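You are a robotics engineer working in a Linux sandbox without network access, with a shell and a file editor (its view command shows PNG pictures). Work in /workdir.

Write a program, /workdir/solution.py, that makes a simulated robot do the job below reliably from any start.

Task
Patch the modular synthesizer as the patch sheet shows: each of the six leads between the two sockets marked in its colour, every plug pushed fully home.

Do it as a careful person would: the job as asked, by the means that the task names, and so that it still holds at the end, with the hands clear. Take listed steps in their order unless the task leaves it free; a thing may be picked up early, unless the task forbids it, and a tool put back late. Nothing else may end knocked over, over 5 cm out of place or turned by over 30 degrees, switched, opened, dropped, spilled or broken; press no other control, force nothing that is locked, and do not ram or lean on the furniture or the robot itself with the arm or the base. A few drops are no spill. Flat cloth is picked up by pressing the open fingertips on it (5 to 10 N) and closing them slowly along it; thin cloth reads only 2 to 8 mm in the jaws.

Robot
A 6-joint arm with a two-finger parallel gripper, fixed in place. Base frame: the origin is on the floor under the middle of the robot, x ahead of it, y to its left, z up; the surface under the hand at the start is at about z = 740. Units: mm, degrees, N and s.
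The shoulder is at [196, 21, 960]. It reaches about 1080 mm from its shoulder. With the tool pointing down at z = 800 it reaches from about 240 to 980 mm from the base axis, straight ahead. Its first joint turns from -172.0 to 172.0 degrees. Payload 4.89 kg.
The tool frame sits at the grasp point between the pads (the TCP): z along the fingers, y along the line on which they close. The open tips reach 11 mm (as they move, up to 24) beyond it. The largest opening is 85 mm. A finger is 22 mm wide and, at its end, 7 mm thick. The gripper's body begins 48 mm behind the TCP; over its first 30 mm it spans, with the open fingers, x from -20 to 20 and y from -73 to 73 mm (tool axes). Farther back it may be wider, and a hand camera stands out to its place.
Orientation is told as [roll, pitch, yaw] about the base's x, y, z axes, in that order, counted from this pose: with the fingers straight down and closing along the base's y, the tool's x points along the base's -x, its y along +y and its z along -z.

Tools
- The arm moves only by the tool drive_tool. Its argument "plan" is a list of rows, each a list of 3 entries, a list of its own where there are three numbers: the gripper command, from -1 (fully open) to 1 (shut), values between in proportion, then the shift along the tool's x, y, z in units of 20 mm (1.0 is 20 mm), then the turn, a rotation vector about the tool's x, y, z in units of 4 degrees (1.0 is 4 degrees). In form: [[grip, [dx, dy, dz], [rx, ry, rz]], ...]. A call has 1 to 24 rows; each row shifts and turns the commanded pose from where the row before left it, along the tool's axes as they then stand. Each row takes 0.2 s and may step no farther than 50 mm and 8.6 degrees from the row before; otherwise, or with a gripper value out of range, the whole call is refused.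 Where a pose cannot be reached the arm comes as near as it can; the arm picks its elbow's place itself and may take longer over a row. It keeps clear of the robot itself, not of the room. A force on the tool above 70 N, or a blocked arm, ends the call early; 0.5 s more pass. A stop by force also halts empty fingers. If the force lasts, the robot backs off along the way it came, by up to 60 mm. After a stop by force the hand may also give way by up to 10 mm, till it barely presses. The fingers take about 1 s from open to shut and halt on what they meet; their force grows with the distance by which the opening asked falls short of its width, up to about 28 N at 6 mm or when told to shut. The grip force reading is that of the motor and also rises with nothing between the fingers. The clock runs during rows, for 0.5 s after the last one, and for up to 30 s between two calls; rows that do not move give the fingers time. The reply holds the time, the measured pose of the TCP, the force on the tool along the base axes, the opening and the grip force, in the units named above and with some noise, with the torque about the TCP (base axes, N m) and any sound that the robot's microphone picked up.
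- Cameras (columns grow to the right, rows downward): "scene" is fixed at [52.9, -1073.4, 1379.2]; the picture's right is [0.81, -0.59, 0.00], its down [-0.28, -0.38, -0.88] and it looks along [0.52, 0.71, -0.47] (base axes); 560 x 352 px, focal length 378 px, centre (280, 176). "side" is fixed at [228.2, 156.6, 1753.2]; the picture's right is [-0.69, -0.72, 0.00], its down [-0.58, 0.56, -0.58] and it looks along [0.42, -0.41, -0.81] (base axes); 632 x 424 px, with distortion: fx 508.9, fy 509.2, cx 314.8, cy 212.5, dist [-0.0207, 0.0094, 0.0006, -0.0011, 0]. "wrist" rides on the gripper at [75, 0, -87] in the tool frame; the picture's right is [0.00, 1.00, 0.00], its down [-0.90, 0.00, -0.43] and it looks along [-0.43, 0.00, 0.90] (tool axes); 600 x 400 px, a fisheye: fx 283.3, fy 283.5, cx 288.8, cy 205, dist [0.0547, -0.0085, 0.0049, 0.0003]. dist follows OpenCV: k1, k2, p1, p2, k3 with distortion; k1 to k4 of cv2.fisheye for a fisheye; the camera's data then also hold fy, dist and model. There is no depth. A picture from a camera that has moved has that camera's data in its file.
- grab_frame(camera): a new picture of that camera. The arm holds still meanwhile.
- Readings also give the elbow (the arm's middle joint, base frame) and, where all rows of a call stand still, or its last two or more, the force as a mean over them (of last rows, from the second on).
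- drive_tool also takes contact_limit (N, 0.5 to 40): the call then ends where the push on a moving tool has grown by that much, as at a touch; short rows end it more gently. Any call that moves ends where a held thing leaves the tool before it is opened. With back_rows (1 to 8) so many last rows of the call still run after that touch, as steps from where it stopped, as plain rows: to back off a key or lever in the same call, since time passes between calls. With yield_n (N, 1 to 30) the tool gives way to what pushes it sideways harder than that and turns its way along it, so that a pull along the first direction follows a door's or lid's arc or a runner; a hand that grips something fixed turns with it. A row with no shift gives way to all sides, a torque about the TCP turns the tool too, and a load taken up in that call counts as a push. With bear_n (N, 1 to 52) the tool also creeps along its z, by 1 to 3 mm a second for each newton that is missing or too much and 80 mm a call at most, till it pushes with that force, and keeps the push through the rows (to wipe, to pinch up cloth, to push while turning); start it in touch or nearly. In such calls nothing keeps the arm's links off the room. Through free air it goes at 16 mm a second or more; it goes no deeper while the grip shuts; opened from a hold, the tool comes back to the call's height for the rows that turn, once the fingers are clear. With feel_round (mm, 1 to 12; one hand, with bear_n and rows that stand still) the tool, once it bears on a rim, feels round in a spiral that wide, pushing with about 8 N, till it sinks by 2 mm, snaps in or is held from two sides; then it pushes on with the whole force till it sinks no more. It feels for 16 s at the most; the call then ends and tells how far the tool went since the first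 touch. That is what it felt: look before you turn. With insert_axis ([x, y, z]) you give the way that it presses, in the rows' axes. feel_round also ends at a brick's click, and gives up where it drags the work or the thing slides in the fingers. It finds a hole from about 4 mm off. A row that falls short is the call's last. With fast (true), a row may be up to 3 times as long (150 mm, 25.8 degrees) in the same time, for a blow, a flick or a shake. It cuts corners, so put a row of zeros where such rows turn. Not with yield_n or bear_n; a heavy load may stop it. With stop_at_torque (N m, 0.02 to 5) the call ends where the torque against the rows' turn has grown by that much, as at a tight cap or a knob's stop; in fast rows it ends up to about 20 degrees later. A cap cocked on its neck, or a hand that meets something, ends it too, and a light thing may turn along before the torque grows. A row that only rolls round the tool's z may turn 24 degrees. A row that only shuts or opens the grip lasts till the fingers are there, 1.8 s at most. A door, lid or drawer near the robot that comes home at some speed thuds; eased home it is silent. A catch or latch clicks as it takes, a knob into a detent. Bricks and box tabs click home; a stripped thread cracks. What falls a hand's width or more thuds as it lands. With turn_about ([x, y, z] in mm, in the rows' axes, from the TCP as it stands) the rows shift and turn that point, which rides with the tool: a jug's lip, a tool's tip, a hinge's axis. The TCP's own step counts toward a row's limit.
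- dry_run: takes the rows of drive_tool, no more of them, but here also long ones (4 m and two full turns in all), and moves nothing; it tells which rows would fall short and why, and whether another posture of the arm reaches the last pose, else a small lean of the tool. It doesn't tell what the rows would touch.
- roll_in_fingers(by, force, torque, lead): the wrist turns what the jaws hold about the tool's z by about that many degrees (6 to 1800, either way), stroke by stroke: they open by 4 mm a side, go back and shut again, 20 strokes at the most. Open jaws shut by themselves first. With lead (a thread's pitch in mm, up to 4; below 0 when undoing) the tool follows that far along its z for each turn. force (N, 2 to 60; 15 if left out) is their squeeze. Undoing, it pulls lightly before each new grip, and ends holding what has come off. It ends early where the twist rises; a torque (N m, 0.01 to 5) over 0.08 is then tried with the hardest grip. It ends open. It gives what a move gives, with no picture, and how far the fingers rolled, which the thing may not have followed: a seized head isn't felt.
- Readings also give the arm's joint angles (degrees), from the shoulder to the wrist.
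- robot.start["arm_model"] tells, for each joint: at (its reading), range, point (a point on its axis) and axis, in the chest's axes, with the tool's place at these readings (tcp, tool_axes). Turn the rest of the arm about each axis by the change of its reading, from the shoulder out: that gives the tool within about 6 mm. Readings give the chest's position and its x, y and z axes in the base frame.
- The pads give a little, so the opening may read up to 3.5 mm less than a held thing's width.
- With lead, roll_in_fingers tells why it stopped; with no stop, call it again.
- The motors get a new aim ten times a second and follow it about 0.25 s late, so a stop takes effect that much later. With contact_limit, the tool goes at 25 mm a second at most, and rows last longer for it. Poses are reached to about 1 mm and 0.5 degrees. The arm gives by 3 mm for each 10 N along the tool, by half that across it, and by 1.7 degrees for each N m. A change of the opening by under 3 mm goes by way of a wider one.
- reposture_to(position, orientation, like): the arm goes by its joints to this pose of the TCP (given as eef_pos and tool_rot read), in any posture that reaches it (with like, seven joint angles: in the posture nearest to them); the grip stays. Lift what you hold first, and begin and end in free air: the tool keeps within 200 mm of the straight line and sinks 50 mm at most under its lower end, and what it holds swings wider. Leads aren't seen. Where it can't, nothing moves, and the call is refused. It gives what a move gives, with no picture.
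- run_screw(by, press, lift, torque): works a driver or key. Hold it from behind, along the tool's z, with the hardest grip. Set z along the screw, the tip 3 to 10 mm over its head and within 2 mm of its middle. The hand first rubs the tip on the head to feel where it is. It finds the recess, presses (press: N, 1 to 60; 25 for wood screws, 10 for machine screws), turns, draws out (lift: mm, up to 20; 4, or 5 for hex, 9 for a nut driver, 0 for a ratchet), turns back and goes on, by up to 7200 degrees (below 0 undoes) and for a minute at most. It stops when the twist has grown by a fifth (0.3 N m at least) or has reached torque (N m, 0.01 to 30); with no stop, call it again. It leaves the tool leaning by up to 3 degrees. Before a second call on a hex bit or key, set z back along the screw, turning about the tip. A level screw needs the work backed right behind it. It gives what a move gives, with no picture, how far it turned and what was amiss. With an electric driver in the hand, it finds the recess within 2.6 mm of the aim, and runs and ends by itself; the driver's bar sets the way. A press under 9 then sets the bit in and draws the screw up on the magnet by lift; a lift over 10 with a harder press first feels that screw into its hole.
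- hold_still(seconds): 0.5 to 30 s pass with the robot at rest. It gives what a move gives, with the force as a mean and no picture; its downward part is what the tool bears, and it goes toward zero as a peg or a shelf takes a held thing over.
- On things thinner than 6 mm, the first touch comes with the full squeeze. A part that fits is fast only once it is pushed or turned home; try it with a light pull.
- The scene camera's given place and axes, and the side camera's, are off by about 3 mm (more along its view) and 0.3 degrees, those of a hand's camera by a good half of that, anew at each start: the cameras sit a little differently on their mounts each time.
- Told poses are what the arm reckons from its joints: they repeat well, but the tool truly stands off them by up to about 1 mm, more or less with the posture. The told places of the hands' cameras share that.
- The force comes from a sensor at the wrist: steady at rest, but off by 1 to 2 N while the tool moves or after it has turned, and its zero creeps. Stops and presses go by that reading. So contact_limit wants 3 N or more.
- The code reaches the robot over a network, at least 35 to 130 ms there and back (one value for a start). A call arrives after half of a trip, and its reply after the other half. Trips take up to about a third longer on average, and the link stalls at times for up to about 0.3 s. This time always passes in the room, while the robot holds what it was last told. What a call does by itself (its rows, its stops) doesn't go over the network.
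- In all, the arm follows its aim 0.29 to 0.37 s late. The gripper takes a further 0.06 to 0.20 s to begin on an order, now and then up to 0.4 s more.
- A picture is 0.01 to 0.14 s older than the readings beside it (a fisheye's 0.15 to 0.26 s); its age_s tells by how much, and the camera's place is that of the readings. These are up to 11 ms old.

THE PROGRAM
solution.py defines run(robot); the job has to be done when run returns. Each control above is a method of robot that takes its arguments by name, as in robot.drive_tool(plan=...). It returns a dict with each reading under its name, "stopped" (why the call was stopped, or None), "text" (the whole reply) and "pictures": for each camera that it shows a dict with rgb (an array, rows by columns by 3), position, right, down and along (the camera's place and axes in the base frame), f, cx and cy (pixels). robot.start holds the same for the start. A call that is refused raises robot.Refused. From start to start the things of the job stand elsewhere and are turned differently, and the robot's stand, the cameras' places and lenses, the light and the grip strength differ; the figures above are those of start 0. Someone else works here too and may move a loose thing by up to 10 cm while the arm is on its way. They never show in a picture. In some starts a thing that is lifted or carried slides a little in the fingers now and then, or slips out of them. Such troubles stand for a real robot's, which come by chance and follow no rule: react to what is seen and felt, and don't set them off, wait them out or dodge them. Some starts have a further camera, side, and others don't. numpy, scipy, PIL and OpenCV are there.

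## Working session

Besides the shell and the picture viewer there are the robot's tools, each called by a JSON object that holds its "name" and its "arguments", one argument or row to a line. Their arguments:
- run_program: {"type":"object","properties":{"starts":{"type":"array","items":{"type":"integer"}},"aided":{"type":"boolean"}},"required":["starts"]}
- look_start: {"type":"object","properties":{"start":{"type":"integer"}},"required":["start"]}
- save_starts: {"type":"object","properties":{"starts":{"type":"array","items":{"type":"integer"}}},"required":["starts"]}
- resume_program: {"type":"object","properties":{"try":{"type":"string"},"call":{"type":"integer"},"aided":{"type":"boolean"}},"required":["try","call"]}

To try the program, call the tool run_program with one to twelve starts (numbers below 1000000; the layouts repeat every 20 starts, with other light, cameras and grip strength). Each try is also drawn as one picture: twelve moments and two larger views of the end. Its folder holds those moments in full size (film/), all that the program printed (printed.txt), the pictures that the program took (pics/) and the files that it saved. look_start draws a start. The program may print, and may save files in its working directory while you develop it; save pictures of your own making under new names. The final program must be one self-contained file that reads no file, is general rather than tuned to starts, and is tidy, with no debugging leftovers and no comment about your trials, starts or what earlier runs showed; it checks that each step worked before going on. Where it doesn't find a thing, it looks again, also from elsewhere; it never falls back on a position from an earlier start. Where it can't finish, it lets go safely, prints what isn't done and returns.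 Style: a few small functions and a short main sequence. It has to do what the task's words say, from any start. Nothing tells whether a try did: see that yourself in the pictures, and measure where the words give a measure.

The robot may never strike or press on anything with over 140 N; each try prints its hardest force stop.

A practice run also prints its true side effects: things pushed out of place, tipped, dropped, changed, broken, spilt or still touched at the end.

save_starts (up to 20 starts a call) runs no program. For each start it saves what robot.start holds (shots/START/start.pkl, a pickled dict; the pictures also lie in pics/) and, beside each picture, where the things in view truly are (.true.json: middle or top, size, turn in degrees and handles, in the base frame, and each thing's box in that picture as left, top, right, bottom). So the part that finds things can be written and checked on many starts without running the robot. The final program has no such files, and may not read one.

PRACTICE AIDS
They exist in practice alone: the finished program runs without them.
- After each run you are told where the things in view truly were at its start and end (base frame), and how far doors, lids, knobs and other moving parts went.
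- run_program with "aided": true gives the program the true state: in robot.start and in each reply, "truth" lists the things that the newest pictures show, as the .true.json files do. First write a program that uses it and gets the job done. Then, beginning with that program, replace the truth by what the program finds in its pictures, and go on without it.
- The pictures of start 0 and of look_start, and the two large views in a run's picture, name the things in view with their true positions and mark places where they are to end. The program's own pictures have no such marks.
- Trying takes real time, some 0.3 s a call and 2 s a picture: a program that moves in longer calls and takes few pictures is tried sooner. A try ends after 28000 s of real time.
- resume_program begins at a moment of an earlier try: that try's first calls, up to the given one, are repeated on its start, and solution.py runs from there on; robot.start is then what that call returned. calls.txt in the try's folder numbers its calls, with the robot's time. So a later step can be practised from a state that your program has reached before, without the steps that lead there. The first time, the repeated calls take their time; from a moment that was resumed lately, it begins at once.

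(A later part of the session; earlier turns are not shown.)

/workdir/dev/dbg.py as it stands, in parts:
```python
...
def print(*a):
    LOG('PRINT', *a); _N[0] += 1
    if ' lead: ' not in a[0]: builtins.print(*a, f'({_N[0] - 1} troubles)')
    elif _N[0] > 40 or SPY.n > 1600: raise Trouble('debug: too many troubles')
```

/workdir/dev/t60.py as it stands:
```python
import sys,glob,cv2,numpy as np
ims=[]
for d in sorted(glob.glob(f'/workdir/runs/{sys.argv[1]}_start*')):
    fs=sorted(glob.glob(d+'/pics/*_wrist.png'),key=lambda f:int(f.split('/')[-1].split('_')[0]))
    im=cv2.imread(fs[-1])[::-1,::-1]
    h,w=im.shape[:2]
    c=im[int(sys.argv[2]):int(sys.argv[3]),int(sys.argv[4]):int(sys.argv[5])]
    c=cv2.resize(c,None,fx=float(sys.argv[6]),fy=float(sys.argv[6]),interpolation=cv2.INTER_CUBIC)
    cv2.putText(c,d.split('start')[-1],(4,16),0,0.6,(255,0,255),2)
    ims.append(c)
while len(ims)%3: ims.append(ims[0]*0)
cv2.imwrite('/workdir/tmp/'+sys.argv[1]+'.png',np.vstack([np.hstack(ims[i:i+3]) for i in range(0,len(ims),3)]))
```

```bash
cd /workdir
cat > dev/t61.py <<'E'
import glob,cv2,numpy as np
rows=[]
for d in glob.glob('/workdir/shots/*'):
    n=int(d.split('/')[-1]); im=cv2.imread(d+'/pics/000_wrist.png')
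    top=im[:200,100:500]
    rows.append((n,np.median(top.max(2)),(top.min(2)>250).mean(),(top.max(2)>250).mean(),np.median(top.reshape(-1,3),0)[::-1], (top-cv2.GaussianBlur(top.astype('f4'),(0,0),1)).std()))
rows.sort(key=lambda r:-r[1])
for r in rows[:12]+rows[-6:]: print(r[0],r[1],round(r[2],3),round(r[3],3),r[4],round(r[5],1))
print('cast')
rows.sort(key=lambda r:-(r[4].max()/r[4].min()))
for r in rows[:8]: print(r[0],r[4])
print('clip')
rows.sort(key=lambda r:-r[3])
for r in rows[:8]: print(r[0],round(r[3],3))
E
python3 dev/t61.py
```

```text
203 255.0 0.603 0.727 [254. 254. 254.] 5.4
226 232.0 0.0 0.223 [229. 228. 199.] 2.0
20 217.0 0.0 0.017 [217. 206. 171.] 3.3
211 215.0 0.0 0.013 [215. 209. 185.] 1.9
2049 212.0 0.0 0.014 [212. 207. 184.] 3.0
2004 209.0 0.002 0.007 [203. 209. 196.] 2.3
2003 209.0 0.0 0.006 [206. 209. 184.] 3.5
19 206.0 0.0 0.187 [203. 203. 176.] 5.2
2020 204.0 0.0 0.005 [204. 203. 182.] 2.5
2039 196.0 0.0 0.157 [186. 194. 176.] 2.2
206 194.0 0.0 0.088 [194. 153.  93.] 3.1
15 193.0 0.001 0.004 [192. 187. 167.] 5.1
4 127.0 0.0 0.0 [121. 127. 122.] 1.8
247 126.0 0.0 0.0 [117. 125. 120.] 1.9
222 122.0 0.0 0.0 [122. 119. 107.] 3.2
2 118.0 0.0 0.0 [113. 118. 113.] 3.1
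212 109.0 0.0 0.0 [109. 104.  91.] 2.5
2002 105.0 0.0 0.0 [105. 100.  93.] 2.5
cast
240 [172. 126.  76.]
206 [194. 153.  93.]
221 [138. 112.  67.]
2005 [155. 124.  80.]
2047 [123. 108.  70.]
224 [132. 114.  76.]
232 [149. 130.  88.]
219 [158. 141.  97.]
clip
203 0.727
226 0.223
19 0.187
2039 0.157
257 0.089
206 0.088
248 0.03
17 0.027
```

{"name": "run_program", "arguments": {
  "starts": [2002,2003,2004,2005,2020,2032,2038,2039,2047,2049,2052,2058]
}}

```text
start 2002: the program ran to its end; ended at 946 s after 420 calls; force stops 0; side effects: none; picture: runs/035_start2002/film.png
truly, at the start (base frame, mm): red patch lead middle [542.0, -341.0, 743.0]; red plug middle [667.0, -320.0, 746.0], turned -90.0 degrees; red plug middle [667.0, -360.0, 746.0], turned -90.0 degrees; blue patch lead middle [565.0, 141.0, 743.0]; blue plug middle [690.0, 160.0, 746.0], turned -90.0 degrees; blue plug middle [690.0, 120.0, 746.0], turned -90.0 degrees; yellow patch lead middle [655.0, 314.0, 743.0]; yellow plug middle [778.0, 342.0, 746.0], turned -86.0 degrees; yellow plug middle [780.0, 302.0, 746.0], turned -86.0 degrees; green patch lead middle [711.0, -303.0, 743.0]; white patch lead middle [675.0, 208.0, 743.0]; white plug middle [794.0, 250.0, 746.0], turned -80.0 degrees; white plug middle [801.0, 210.0, 746.0], turned -80.0 degrees; orange patch lead middle [666.0, -525.0, 743.0]; orange plug middle [760.0, -441.0, 746.0], turned -57.0 degrees; orange plug middle [782.0, -475.0, 746.0], turned -57.0 degrees
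truly, at the end (base frame, mm): red patch lead middle [527.0, 15.0, 814.0]; red plug middle [624.0, 56.0, 862.0], turned -89.0 degrees; red plug middle [625.0, 0.0, 862.0], turned 91.0 degrees; blue patch lead middle [536.0, -30.0, 784.0]; blue plug middle [624.0, 56.0, 825.0], turned -89.0 degrees; blue plug middle [627.0, -112.0, 788.0], turned 91.0 degrees; yellow patch lead middle [523.0, -44.0, 791.0]; yellow plug middle [625.0, 0.0, 825.0], turned -89.0 degrees; yellow plug middle [626.0, -56.0, 825.0], turned 91.0 degrees; green patch lead middle [530.0, -55.0, 826.0]; green plug middle [628.0, -112.0, 862.0], turned -89.0 degrees; green plug middle [626.0, -56.0, 862.0], turned -89.0 degrees; white patch lead middle [516.0, -159.0, 810.0]; white plug middle [628.0, -112.0, 825.0], turned -89.0 degrees; white plug middle [629.0, -168.0, 862.0], turned 92.0 degrees; orange patch lead middle [523.0, -123.0, 779.0]
All six leads are patched.

start 2003: the program ran to its end; ended at 919 s after 407 calls; force stops 0; side effects: none; picture: runs/035_start2003/film.png
truly, at the start (base frame, mm): red patch lead middle [694.0, -357.0, 743.0]; red plug middle [814.0, -319.0, 746.0], turned -82.0 degrees; red plug middle [820.0, -359.0, 746.0], turned -82.0 degrees; blue patch lead middle [540.0, 158.0, 743.0]; blue plug middle [666.0, 162.0, 746.0], turned -97.0 degrees; blue plug middle [661.0, 122.0, 746.0], turned -97.0 degrees; yellow patch lead middle [466.0, 245.0, 743.0]; yellow plug middle [591.0, 263.0, 746.0], turned -91.0 degrees; yellow plug middle [590.0, 222.0, 746.0], turned -91.0 degrees; green patch lead middle [606.0, -265.0, 743.0]; green plug middle [730.0, -243.0, 746.0], turned -89.0 degrees; green plug middle [731.0,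 -283.0, 746.0], turned -89.0 degrees; white patch lead middle [714.0, 272.0, 743.0]; white plug middle [831.0, 224.0, 746.0], turned -121.0 degrees; white plug middle [810.0, 190.0, 746.0], turned -121.0 degrees; orange patch lead middle [585.0, -418.0, 743.0]
truly, at the end (base frame, mm): red patch lead middle [545.0, 17.0, 814.0]; red plug middle [645.0, 51.0, 862.0], turned -92.0 degrees; red plug middle [643.0, -5.0, 862.0], turned 88.0 degrees; blue patch lead middle [545.0, -25.0, 779.0]; blue plug middle [640.0, -117.0, 788.0], turned -92.0 degrees; blue plug middle [645.0, 51.0, 825.0], turned -91.0 degrees; yellow patch lead middle [533.0, -29.0, 789.0]; yellow plug middle [641.0, -61.0, 825.0], turned -92.0 degrees; yellow plug middle [644.0, -5.0, 825.0], turned -92.0 degrees; green patch lead middle [543.0, -75.0, 816.0]; green plug middle [642.0, -61.0, 862.0], turned 88.0 degrees; green plug middle [640.0, -117.0, 862.0], turned -92.0 degrees; white patch lead middle [528.0, -157.0, 819.0]; white plug middle [640.0, -117.0, 825.0], turned 88.0 degrees; white plug middle [638.0, -173.0, 862.0], turned 88.0 degrees; orange patch lead middle [539.0, -107.0, 787.0]
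All six leads are patched.

start 2004: the program ran to its end; ended at 1028 s after 447 calls; force stops 0; side effects: none; picture: runs/035_start2004/film.png
truly, at the start (base frame, mm): red patch lead middle [721.0, -399.0, 743.0]; blue patch lead middle [746.0, 44.0, 743.0]; blue plug middle [872.0, 36.0, 746.0], turned -102.0 degrees; blue plug middle [863.0, -3.0, 746.0], turned -102.0 degrees; yellow patch lead middle [739.0, 138.0, 743.0]; yellow plug middle [865.0, 146.0, 746.0], turned -95.0 degrees; yellow plug middle [862.0, 106.0, 746.0], turned -95.0 degrees; green patch lead middle [560.0, -423.0, 743.0]; green plug middle [684.0, -396.0, 747.0], turned -88.0 degrees; green plug middle [684.0, -437.0, 746.0], turned -87.0 degrees; white patch lead middle [632.0, -19.0, 743.0]; white plug middle [757.0, 0.0, 746.0], turned -91.0 degrees; white plug middle [757.0, -40.0, 746.0], turned -91.0 degrees; orange patch lead middle [668.0, -555.0, 743.0]; orange plug middle [789.0, -591.0, 746.0], turned -116.0 degrees; orange plug middle [772.0, -627.0, 746.0], turned -116.0 degrees
truly, at the end (base frame, mm): red patch lead middle [562.0, -130.0, 824.0]; red plug middle [670.0, -101.0, 862.0], turned 89.0 degrees; red plug middle [669.0, -157.0, 862.0], turned 89.0 degrees; blue patch lead middle [569.0, -175.0, 784.0]; blue plug middle [670.0, -101.0, 825.0], turned 90.0 degrees; blue plug middle [668.0, -268.0, 788.0], turned 89.0 degrees; yellow patch lead middle [560.0, -190.0, 792.0]; yellow plug middle [669.0, -157.0, 825.0], turned -90.0 degrees; yellow plug middle [669.0, -212.0, 825.0], turned 89.0 degrees; green patch lead middle [574.0, -228.0, 813.0]; green plug middle [669.0, -213.0, 862.0], turned 89.0 degrees; green plug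 middle [668.0, -268.0, 862.0], turned -91.0 degrees; white patch lead middle [560.0, -299.0, 807.0]; white plug middle [667.0, -324.0, 862.0], turned -91.0 degrees; white plug middle [668.0, -269.0, 825.0], turned -91.0 degrees; orange patch lead middle [566.0, -277.0, 784.0]
All six leads are patched.

start 2005: the program ran to its end; ended at 1079 s after 480 calls; force stops 0; side effects: none; picture: runs/035_start2005/film.png
truly, at the start (base frame, mm): red patch lead middle [691.0, -590.0, 743.0]; red plug middle [809.0, -545.0, 746.0], turned -78.0 degrees; red plug middle [817.0, -584.0, 746.0], turned -78.0 degrees; blue patch lead middle [570.0, -137.0, 745.0]; yellow patch lead middle [703.0, -18.0, 749.0]; green patch lead middle [588.0, -533.0, 743.0]; green plug middle [712.0, -513.0, 746.0], turned -90.0 degrees; green plug middle [712.0, -553.0, 746.0], turned -90.0 degrees; white patch lead middle [609.0, -49.0, 743.0]; white plug middle [723.0, 8.0, 746.0], turned -73.0 degrees; orange patch lead middle [648.0, -702.0, 743.0]; orange plug middle [759.0, -644.0, 746.0], turned -68.0 degrees; orange plug middle [774.0, -681.0, 746.0], turned -68.0 degrees
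truly, at the end (base frame, mm): red patch lead middle [532.0, -239.0, 821.0]; red plug middle [639.0, -258.0, 862.0], turned -87.0 degrees; red plug middle [637.0, -202.0, 862.0], turned -87.0 degrees; blue patch lead middle [541.0, -281.0, 784.0]; blue plug middle [637.0, -202.0, 825.0], turned 93.0 degrees; blue plug middle [645.0, -369.0, 788.0], turned 92.0 degrees; yellow patch lead middle [533.0, -294.0, 790.0]; yellow plug middle [642.0, -313.0, 825.0], turned -87.0 degrees; yellow plug middle [639.0, -258.0, 825.0], turned -87.0 degrees; green patch lead middle [533.0, -354.0, 833.0]; green plug middle [642.0, -314.0, 862.0], turned 93.0 degrees; green plug middle [645.0, -369.0, 862.0], turned 93.0 degrees; white patch lead middle [543.0, -410.0, 802.0]; white plug middle [648.0, -425.0, 862.0], turned -87.0 degrees; white plug middle [645.0, -369.0, 825.0], turned -87.0 degrees; orange patch lead middle [542.0, -384.0, 777.0]
All six leads are patched.

start 2020: the program ran to its end; ended at 1016 s after 448 calls; force stops 0; side effects: none; picture: runs/035_start2020/film.png
truly, at the start (base frame, mm): red patch lead middle [684.0, -678.0, 743.0]; red plug middle [769.0, -584.0, 746.0], turned -51.0 degrees; red plug middle [794.0, -615.0, 746.0], turned -51.0 degrees; blue patch lead middle [565.0, -109.0, 743.0]; blue plug middle [690.0, -90.0, 746.0], turned -90.0 degrees; blue plug middle [690.0, -130.0, 746.0], turned -90.0 degrees; yellow patch lead middle [718.0, -30.0, 747.0]; yellow plug middle [832.0, 22.0, 746.0], turned -75.0 degrees; yellow plug middle [843.0, -17.0, 746.0], turned -75.0 degrees; green patch lead middle [548.0, -524.0, 743.0]; green plug middle [669.0, -492.0, 746.0], turned -84.0 degrees; green plug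 middle [674.0, -531.0, 746.0], turned -84.0 degrees; white patch lead middle [540.0, -3.0, 743.0]; white plug middle [666.0, -2.0, 746.0], turned -98.0 degrees; white plug middle [660.0, -41.0, 746.0], turned -98.0 degrees; orange patch lead middle [515.0, -708.0, 743.0]
truly, at the end (base frame, mm): red patch lead middle [516.0, -255.0, 816.0]; red plug middle [611.0, -204.0, 862.0], turned -86.0 degrees; red plug middle [615.0, -260.0, 862.0], turned 94.0 degrees; blue patch lead middle [526.0, -294.0, 785.0]; blue plug middle [611.0, -204.0, 825.0], turned -86.0 degrees; blue plug middle [622.0, -371.0, 788.0], turned 94.0 degrees; yellow patch lead middle [509.0, -275.0, 798.0]; yellow plug middle [615.0, -260.0, 825.0], turned 94.0 degrees; yellow plug middle [618.0, -315.0, 825.0], turned 93.0 degrees; green patch lead middle [510.0, -355.0, 827.0]; green plug middle [618.0, -315.0, 862.0], turned -86.0 degrees; green plug middle [622.0, -371.0, 862.0], turned -86.0 degrees; white patch lead middle [527.0, -412.0, 804.0]; white plug middle [622.0, -371.0, 825.0], turned 94.0 degrees; white plug middle [626.0, -427.0, 862.0], turned -86.0 degrees; orange patch lead middle [525.0, -352.0, 814.0]
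All six leads are patched.

start 2032: the program ran to its end; ended at 971 s after 461 calls; force stops 0; side effects: none; picture: runs/035_start2032/film.png
truly, at the start (base frame, mm): red patch lead middle [664.0, -384.0, 743.0]; red plug middle [788.0, -361.0, 746.0], turned -89.0 degrees; red plug middle [789.0, -401.0, 746.0], turned -89.0 degrees; blue patch lead middle [664.0, 93.0, 743.0]; blue plug middle [789.0, 115.0, 746.0], turned -89.0 degrees; blue plug middle [790.0, 74.0, 746.0], turned -89.0 degrees; yellow patch lead middle [622.0, 249.0, 743.0]; yellow plug middle [738.0, 300.0, 746.0], turned -75.0 degrees; yellow plug middle [748.0, 262.0, 746.0], turned -75.0 degrees; green patch lead middle [552.0, -265.0, 743.0]; green plug middle [666.0, -212.0, 746.0], turned -74.0 degrees; green plug middle [677.0, -250.0, 746.0], turned -74.0 degrees; white patch lead middle [821.0, 171.0, 743.0]; white plug middle [939.0, 126.0, 746.0], turned -120.0 degrees; white plug middle [919.0, 91.0, 746.0], turned -120.0 degrees; orange patch lead middle [708.0, -487.0, 743.0]
truly, at the end (base frame, mm): red patch lead middle [653.0, -24.0, 813.0]; red plug middle [754.0, 10.0, 862.0], turned -93.0 degrees; red plug middle [750.0, -46.0, 862.0], turned 85.0 degrees; blue patch lead middle [658.0, -69.0, 784.0]; blue plug middle [754.0, 10.0, 825.0], turned -93.0 degrees; blue plug middle [744.0, -158.0, 788.0], turned 86.0 degrees; yellow patch lead middle [640.0, -69.0, 788.0]; yellow plug middle [747.0, -102.0, 825.0], turned -94.0 degrees; yellow plug middle [750.0, -46.0, 825.0], turned -93.0 degrees; green patch lead middle [656.0, -130.0, 808.0]; green plug middle [744.0, -158.0, 862.0], turned -101.0 degrees; green plug middle [747.0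, -102.0, 862.0], turned -93.0 degrees; white patch lead middle [639.0, -201.0, 833.0]; white plug middle [744.0, -158.0, 825.0], turned 86.0 degrees; white plug middle [740.0, -214.0, 862.0], turned -93.0 degrees; orange patch lead middle [639.0, -164.0, 783.0]
green lead: the plug did not snap home
All six leads are patched.

start 2038: the program ran to its end; ended at 1418 s after 648 calls; force stops 0; side effects: none; picture: runs/035_start2038/film.png
truly, at the start (base frame, mm): red patch lead middle [166.0, -636.0, 743.0]; red plug middle [267.0, -712.0, 746.0], turned -136.0 degrees; red plug middle [238.0, -740.0, 746.0], turned -136.0 degrees; blue patch lead middle [556.0, -445.0, 743.0]; blue plug middle [662.0, -513.0, 746.0], turned -132.0 degrees; blue plug middle [636.0, -543.0, 746.0], turned -132.0 degrees; yellow patch lead middle [726.0, -252.0, 744.0]; yellow plug middle [784.0, -362.0, 746.0], turned -162.0 degrees; yellow plug middle [746.0, -378.0, 747.0], turned -164.0 degrees; green patch lead middle [265.0, -801.0, 743.0]; green plug middle [384.0, -842.0, 746.0], turned -118.0 degrees; green plug middle [366.0, -878.0, 746.0], turned -118.0 degrees; white patch lead middle [736.0, -366.0, 743.0]; white plug middle [788.0, -481.0, 746.0], turned -165.0 degrees; white plug middle [749.0, -491.0, 746.0], turned -165.0 degrees; orange patch lead middle [124.0, -809.0, 743.0]
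truly, at the end (base frame, mm): red patch lead middle [396.0, -459.0, 817.0]; red plug middle [496.0, -501.0, 862.0], turned -134.0 degrees; red plug middle [457.0, -541.0, 862.0], turned 47.0 degrees; blue patch lead middle [381.0, -497.0, 785.0]; blue plug middle [495.0, -501.0, 825.0], turned -129.0 degrees; blue plug middle [380.0, -622.0, 788.0], turned 46.0 degrees; yellow patch lead middle [361.0, -486.0, 786.0]; yellow plug middle [418.0, -582.0, 825.0], turned -134.0 degrees; yellow plug middle [457.0, -542.0, 825.0], turned -134.0 degrees; green patch lead middle [321.0, -529.0, 822.0]; green plug middle [379.0, -622.0, 862.0], turned -134.0 degrees; green plug middle [418.0, -582.0, 862.0], turned -134.0 degrees; white patch lead middle [275.0, -569.0, 814.0]; white plug middle [341.0, -662.0, 862.0], turned -134.0 degrees; white plug middle [379.0, -622.0, 825.0], turned -134.0 degrees; orange patch lead middle [297.0, -557.0, 783.0]
blue lead: the plug did not snap home
blue lead: the plug sits badly in the fingers
blue lead: the plug sits badly in the fingers
All six leads are patched.

start 2039: the program ran to its end; ended at 949 s after 417 calls; force stops 0; side effects: none; picture: runs/035_start2039/film.png
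truly, at the start (base frame, mm): red patch lead middle [299.0, -797.0, 743.0]; red plug middle [411.0, -856.0, 746.0], turned -127.0 degrees; red plug middle [387.0, -888.0, 746.0], turned -127.0 degrees; blue patch lead middle [645.0, -454.0, 743.0]; blue plug middle [750.0, -524.0, 746.0], turned -133.0 degrees; blue plug middle [723.0, -554.0, 746.0], turned -133.0 degrees; yellow patch lead middle [773.0, -291.0, 743.0]; yellow plug middle [845.0, -395.0, 746.0], turned -154.0 degrees; yellow plug middle [809.0, -412.0, 746.0], turned -154.0 degrees; green patch lead middle [326.0, -693.0, 743.0]; green plug middle [428.0, -767.0, 746.0], turned -135.0 degrees; green plug middle [400.0, -795.0, 746.0], turned -135.0 degrees; white patch lead middle [681.0, -372.0, 743.0]; white plug middle [779.0, -451.0, 746.0], turned -138.0 degrees; white plug middle [750.0, -478.0, 746.0], turned -138.0 degrees; orange patch lead middle [178.0, -773.0, 743.0]
truly, at the end (base frame, mm): red patch lead middle [532.0, -503.0, 815.0]; red plug middle [627.0, -550.0, 862.0], turned -137.0 degrees; red plug middle [586.0, -588.0, 862.0], turned 43.0 degrees; blue patch lead middle [503.0, -532.0, 779.0]; blue plug middle [505.0, -664.0, 788.0], turned -138.0 degrees; blue plug middle [627.0, -550.0, 825.0], turned -137.0 degrees; yellow patch lead middle [490.0, -526.0, 790.0]; yellow plug middle [546.0, -626.0, 825.0], turned -137.0 degrees; yellow plug middle [586.0, -588.0, 825.0], turned -137.0 degrees; green patch lead middle [465.0, -567.0, 817.0]; green plug middle [545.0, -626.0, 862.0], turned 43.0 degrees; green plug middle [505.0, -665.0, 862.0], turned -137.0 degrees; white patch lead middle [411.0, -613.0, 801.0]; white plug middle [504.0, -665.0, 825.0], turned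 43.0 degrees; white plug middle [464.0, -703.0, 862.0], turned -137.0 degrees; orange patch lead middle [427.0, -597.0, 783.0]
All six leads are patched.

start 2047: the program ran to its end; ended at 1049 s after 459 calls; force stops 0; side effects: none; picture: runs/035_start2047/film.png
truly, at the start (base frame, mm): red patch lead middle [777.0, -446.0, 743.0]; red plug middle [890.0, -389.0, 746.0], turned -73.0 degrees; red plug middle [902.0, -428.0, 746.0], turned -73.0 degrees; blue patch lead middle [665.0, -9.0, 743.0]; blue plug middle [790.0, 10.0, 746.0], turned -90.0 degrees; yellow patch lead middle [748.0, 159.0, 743.0]; yellow plug middle [870.0, 193.0, 746.0], turned -83.0 degrees; yellow plug middle [875.0, 153.0, 746.0], turned -83.0 degrees; green patch lead middle [655.0, -437.0, 744.0]; green plug middle [777.0, -403.0, 746.0], turned -83.0 degrees; green plug middle [781.0, -444.0, 747.0], turned -84.0 degrees; white patch lead middle [740.0, 52.0, 743.0]; white plug middle [855.0, 102.0, 746.0], turned -76.0 degrees; orange patch lead middle [792.0, -630.0, 743.0]; orange plug middle [903.0, -570.0, 746.0], turned -71.0 degrees; orange plug middle [916.0, -608.0, 746.0], turned -71.0 degrees
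truly, at the end (base frame, mm): red patch lead middle [616.0, -128.0, 819.0]; red plug middle [722.0, -150.0, 862.0], turned -89.0 degrees; red plug middle [721.0, -94.0, 862.0], turned -89.0 degrees; blue patch lead middle [631.0, -180.0, 785.0]; blue plug middle [721.0, -94.0, 825.0], turned -89.0 degrees; blue plug middle [724.0, -262.0, 788.0], turned 91.0 degrees; yellow patch lead middle [613.0, -187.0, 792.0]; yellow plug middle [722.0, -150.0, 825.0], turned -89.0 degrees; yellow plug middle [723.0, -206.0, 825.0], turned 91.0 degrees; green patch lead middle [627.0, -225.0, 817.0]; green plug middle [723.0, -206.0, 862.0], turned 91.0 degrees; green plug middle [724.0, -262.0, 862.0], turned -89.0 degrees; white patch lead middle [622.0, -299.0, 802.0]; white plug middle [726.0, -318.0, 862.0], turned -89.0 degrees; white plug middle [724.0, -262.0, 825.0], turned -89.0 degrees; orange patch lead middle [620.0, -270.0, 780.0]
All six leads are patched.

start 2049: the program ran to its end; ended at 899 s after 392 calls; force stops 0; side effects: none; picture: runs/035_start2049/film.png
truly, at the start (base frame, mm): red patch lead middle [590.0, -574.0, 743.0]; red plug middle [716.0, -566.0, 746.0], turned -96.0 degrees; red plug middle [712.0, -607.0, 747.0], turned -94.0 degrees; blue patch lead middle [572.0, -109.0, 743.0]; blue plug middle [698.0, -95.0, 746.0], turned -92.0 degrees; blue plug middle [696.0, -135.0, 746.0], turned -92.0 degrees; yellow patch lead middle [560.0, 109.0, 743.0]; yellow plug middle [685.0, 93.0, 746.0], turned -106.0 degrees; yellow plug middle [674.0, 55.0, 746.0], turned -106.0 degrees; green patch lead middle [569.0, -504.0, 743.0]; green plug middle [694.0, -491.0, 746.0], turned -93.0 degrees; green plug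 middle [692.0, -531.0, 746.0], turned -93.0 degrees; white patch lead middle [703.0, -25.0, 743.0]; white plug middle [828.0, -13.0, 746.0], turned -94.0 degrees; white plug middle [826.0, -53.0, 746.0], turned -94.0 degrees; orange patch lead middle [659.0, -638.0, 744.0]
truly, at the end (base frame, mm): red patch lead middle [511.0, -240.0, 832.0]; red plug middle [620.0, -198.0, 862.0], turned 90.0 degrees; red plug middle [620.0, -254.0, 862.0], turned 90.0 degrees; blue patch lead middle [522.0, -278.0, 779.0]; blue plug middle [620.0, -366.0, 788.0], turned -90.0 degrees; blue plug middle [620.0, -198.0, 825.0], turned -90.0 degrees; yellow patch lead middle [510.0, -282.0, 789.0]; yellow plug middle [620.0, -310.0, 825.0], turned -90.0 degrees; yellow plug middle [620.0, -254.0, 825.0], turned -90.0 degrees; green patch lead middle [509.0, -338.0, 828.0]; green plug middle [620.0, -310.0, 862.0], turned -90.0 degrees; green plug middle [620.0, -366.0, 862.0], turned -90.0 degrees; white patch lead middle [517.0, -400.0, 802.0]; white plug middle [620.0, -422.0, 862.0], turned -90.0 degrees; white plug middle [620.0, -366.0, 825.0], turned -90.0 degrees; orange patch lead middle [518.0, -376.0, 776.0]
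All six leads are patched.

start 2052: the program ran to its end; ended at 1073 s after 467 calls; force stops 0; side effects: none; picture: runs/035_start2052/film.png
truly, at the start (base frame, mm): red patch lead middle [664.0, -384.0, 743.0]; red plug middle [788.0, -361.0, 746.0], turned -89.0 degrees; red plug middle [789.0, -401.0, 746.0], turned -89.0 degrees; blue patch lead middle [664.0, 93.0, 743.0]; blue plug middle [789.0, 115.0, 746.0], turned -89.0 degrees; blue plug middle [790.0, 74.0, 746.0], turned -89.0 degrees; yellow patch lead middle [622.0, 249.0, 743.0]; yellow plug middle [738.0, 300.0, 746.0], turned -75.0 degrees; yellow plug middle [748.0, 262.0, 746.0], turned -75.0 degrees; green patch lead middle [552.0, -265.0, 743.0]; green plug middle [666.0, -212.0, 746.0], turned -74.0 degrees; green plug middle [677.0, -250.0, 746.0], turned -74.0 degrees; white patch lead middle [821.0, 171.0, 743.0]; white plug middle [939.0, 126.0, 746.0], turned -120.0 degrees; white plug middle [919.0, 91.0, 746.0], turned -120.0 degrees; orange patch lead middle [708.0, -487.0, 743.0]
truly, at the end (base frame, mm): red patch lead middle [652.0, -23.0, 816.0]; red plug middle [754.0, 10.0, 862.0], turned -93.0 degrees; red plug middle [750.0, -46.0, 862.0], turned 87.0 degrees; blue patch lead middle [659.0, -69.0, 784.0]; blue plug middle [754.0, 10.0, 825.0], turned -93.0 degrees; blue plug middle [744.0, -158.0, 788.0], turned 86.0 degrees; yellow patch lead middle [640.0, -69.0, 787.0]; yellow plug middle [747.0, -102.0, 825.0], turned -94.0 degrees; yellow plug middle [750.0, -46.0, 825.0], turned -93.0 degrees; green patch lead middle [641.0, -111.0, 825.0]; green plug middle [747.0, -102.0, 862.0], turned 86.0 degrees; green plug middle [744.0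, -158.0, 862.0], turned 86.0 degrees; white patch lead middle [632.0, -194.0, 829.0]; white plug middle [743.0, -158.0, 825.0], turned 86.0 degrees; white plug middle [740.0, -214.0, 862.0], turned 87.0 degrees; orange patch lead middle [651.0, -172.0, 795.0]
green lead: the plug sits badly in the fingers
All six leads are patched.

start 2058: the program ran to its end; ended at 933 s after 413 calls; force stops 0; side effects: none; picture: runs/035_start2058/film.png
truly, at the start (base frame, mm): red patch lead middle [166.0, -636.0, 743.0]; red plug middle [267.0, -712.0, 746.0], turned -136.0 degrees; red plug middle [238.0, -740.0, 746.0], turned -136.0 degrees; blue patch lead middle [556.0, -445.0, 743.0]; blue plug middle [662.0, -513.0, 746.0], turned -132.0 degrees; blue plug middle [636.0, -543.0, 746.0], turned -132.0 degrees; yellow patch lead middle [726.0, -252.0, 744.0]; yellow plug middle [784.0, -362.0, 746.0], turned -162.0 degrees; yellow plug middle [746.0, -378.0, 747.0], turned -164.0 degrees; green patch lead middle [265.0, -801.0, 743.0]; white patch lead middle [736.0, -366.0, 743.0]; white plug middle [788.0, -481.0, 746.0], turned -165.0 degrees; white plug middle [749.0, -491.0, 746.0], turned -165.0 degrees; orange patch lead middle [124.0, -809.0, 743.0]; orange plug middle [211.0, -901.0, 746.0], turned -146.0 degrees; orange plug middle [178.0, -923.0, 746.0], turned -146.0 degrees
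truly, at the end (base frame, mm): red patch lead middle [399.0, -458.0, 815.0]; red plug middle [496.0, -501.0, 862.0], turned -134.0 degrees; red plug middle [457.0, -542.0, 862.0], turned 46.0 degrees; blue patch lead middle [382.0, -508.0, 778.0]; blue plug middle [380.0, -622.0, 788.0], turned 46.0 degrees; blue plug middle [496.0, -501.0, 825.0], turned 47.0 degrees; yellow patch lead middle [362.0, -485.0, 786.0]; yellow plug middle [418.0, -582.0, 825.0], turned -134.0 degrees; yellow plug middle [457.0, -542.0, 825.0], turned -134.0 degrees; green patch lead middle [321.0, -541.0, 818.0]; green plug middle [418.0, -582.0, 862.0], turned -134.0 degrees; green plug middle [380.0, -622.0, 862.0], turned 46.0 degrees; white patch lead middle [269.0, -586.0, 816.0]; white plug middle [379.0, -622.0, 825.0], turned -134.0 degrees; white plug middle [341.0, -663.0, 862.0], turned 46.0 degrees; orange patch lead middle [298.0, -559.0, 785.0]
All six leads are patched.
```

```bash
cd /workdir && python3 dev/t60.py 035 120 280 130 430 1.5 && cat > dev/t62.py <<'E'
import glob,cv2,numpy as np
ims=[]
for d,k in (('030_start1008',-3),('035_start2032',-1),('035_start2038',-3),('030_start1008',-2),('035_start2032',-2),('035_start2038',-2)):
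    fs=sorted(glob.glob('/workdir/runs/'+d+'/pics/*_wrist.png'),key=lambda f:int(f.split('/')[-1].split('_')[0]))
    c=cv2.imread(fs[k])[::-1,::-1][130:290,180:430]
    c=cv2.resize(c,None,fx=2,fy=2,interpolation=cv2.INTER_CUBIC)
    cv2.putText(c,d[-4:],(4,16),0,0.6,(255,0,255),2); ims.append(c)
cv2.imwrite('/workdir/tmp/a.png',np.vstack([np.hstack(ims[:3]),np.hstack(ims[3:])]))
E
python3 dev/t62.py
```

```text
(no output)
```

View /workdir/tmp/035.png

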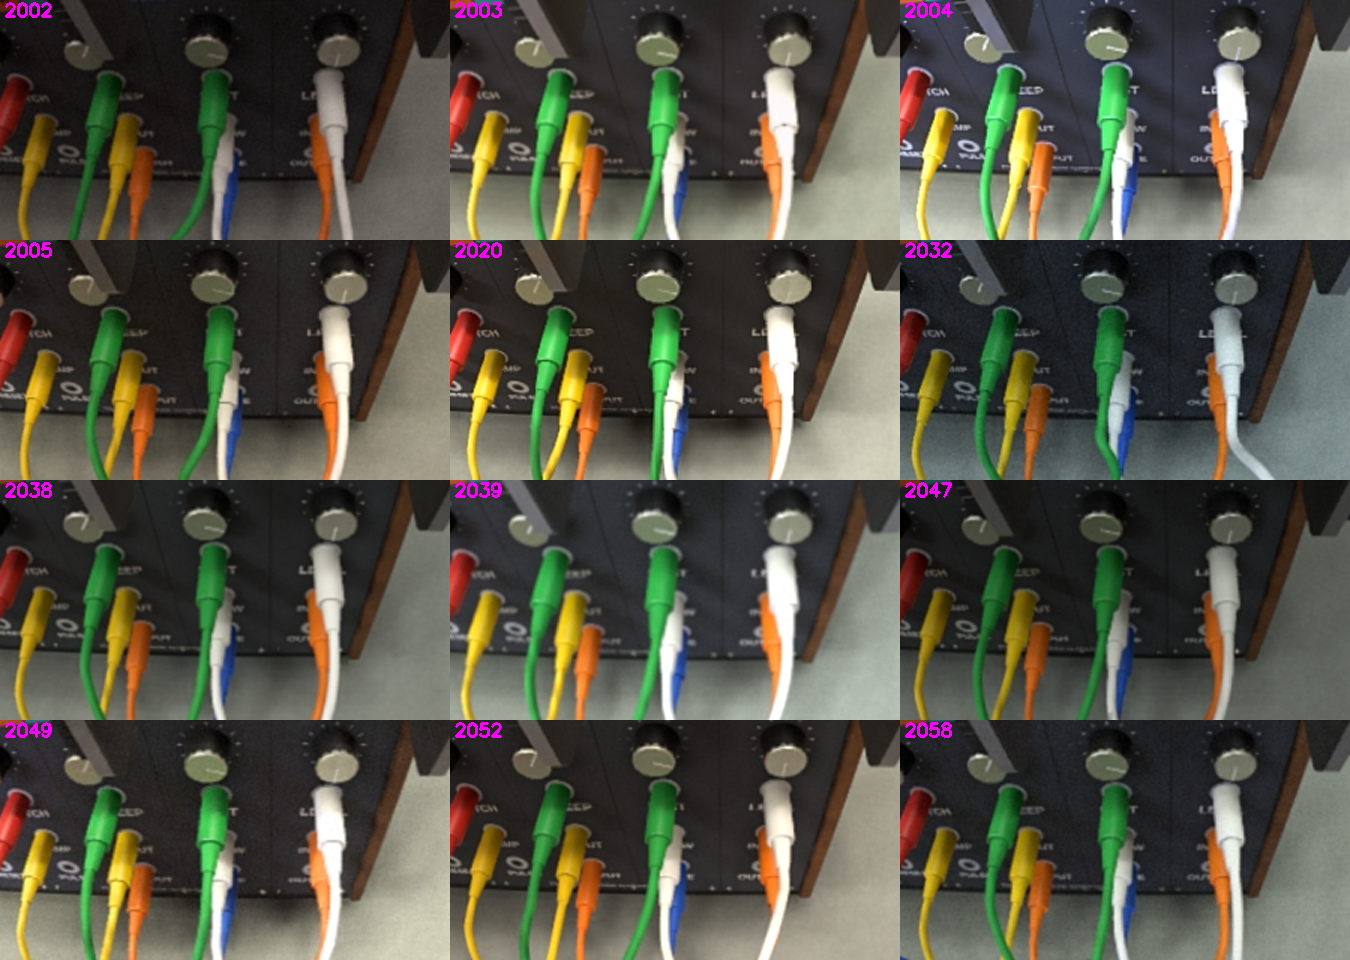

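View /workdir/tmp/a.png

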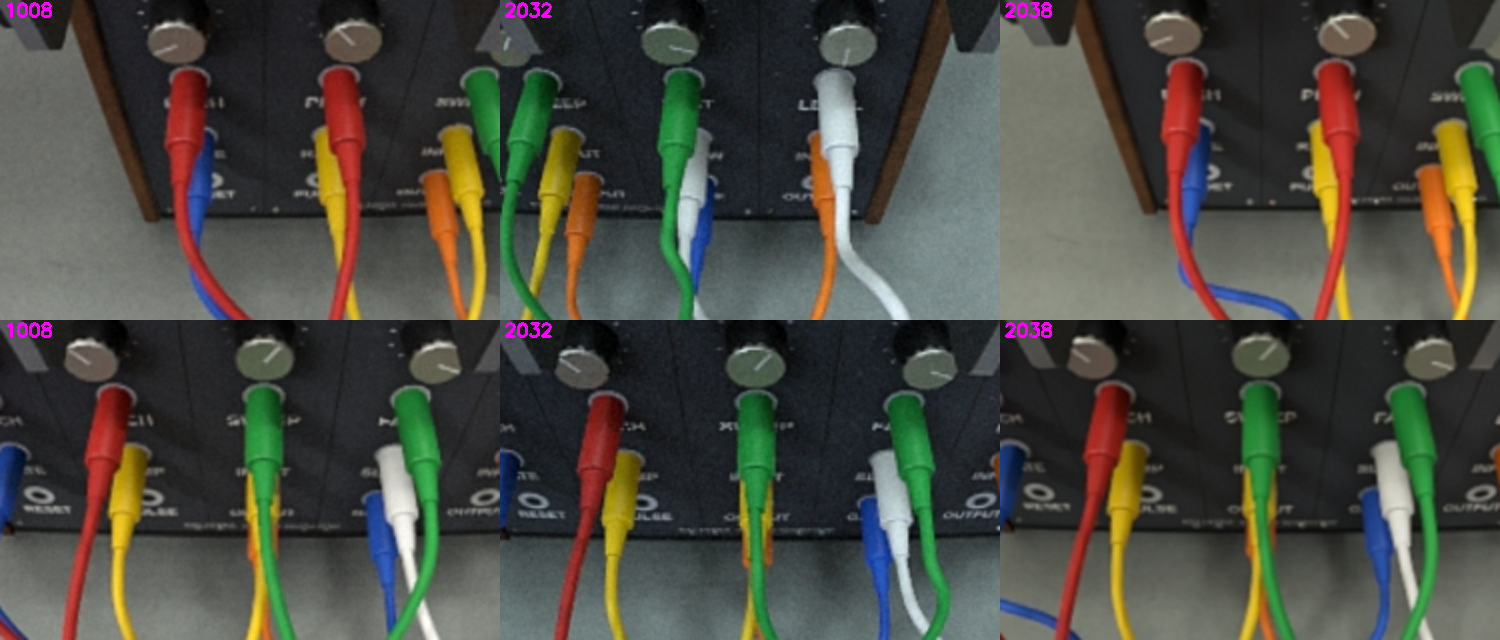

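```bash
cd /workdir && md5sum solution.py runs/035_start2058/solution.py runs/030_start1000/solution.py; for d in runs/03[015]_start*; do n=$(grep -c 'lead:' $d/printed.txt); [ $n -gt 0 ] && echo "$d $n $(tail -1 $d/printed.txt)"; done; grep -l "All six" runs/03[015]_start*/printed.txt | wc -l; rm -rf __pycache__
```

```text
abf2cc52feec98a10612b7237aaf1a25  solution.py
abf2cc52feec98a10612b7237aaf1a25  runs/035_start2058/solution.py
abf2cc52feec98a10612b7237aaf1a25  runs/030_start1000/solution.py
runs/030_start1000 1 All six leads are patched.
runs/031_start1012 1 All six leads are patched.
runs/031_start1017 30 The job is not done: these leads are not patched: red.
runs/031_start1018 1 All six leads are patched.
runs/035_start2032 1 All six leads are patched.
runs/035_start2038 3 All six leads are patched.
runs/035_start2052 1 All six leads are patched.
35
```

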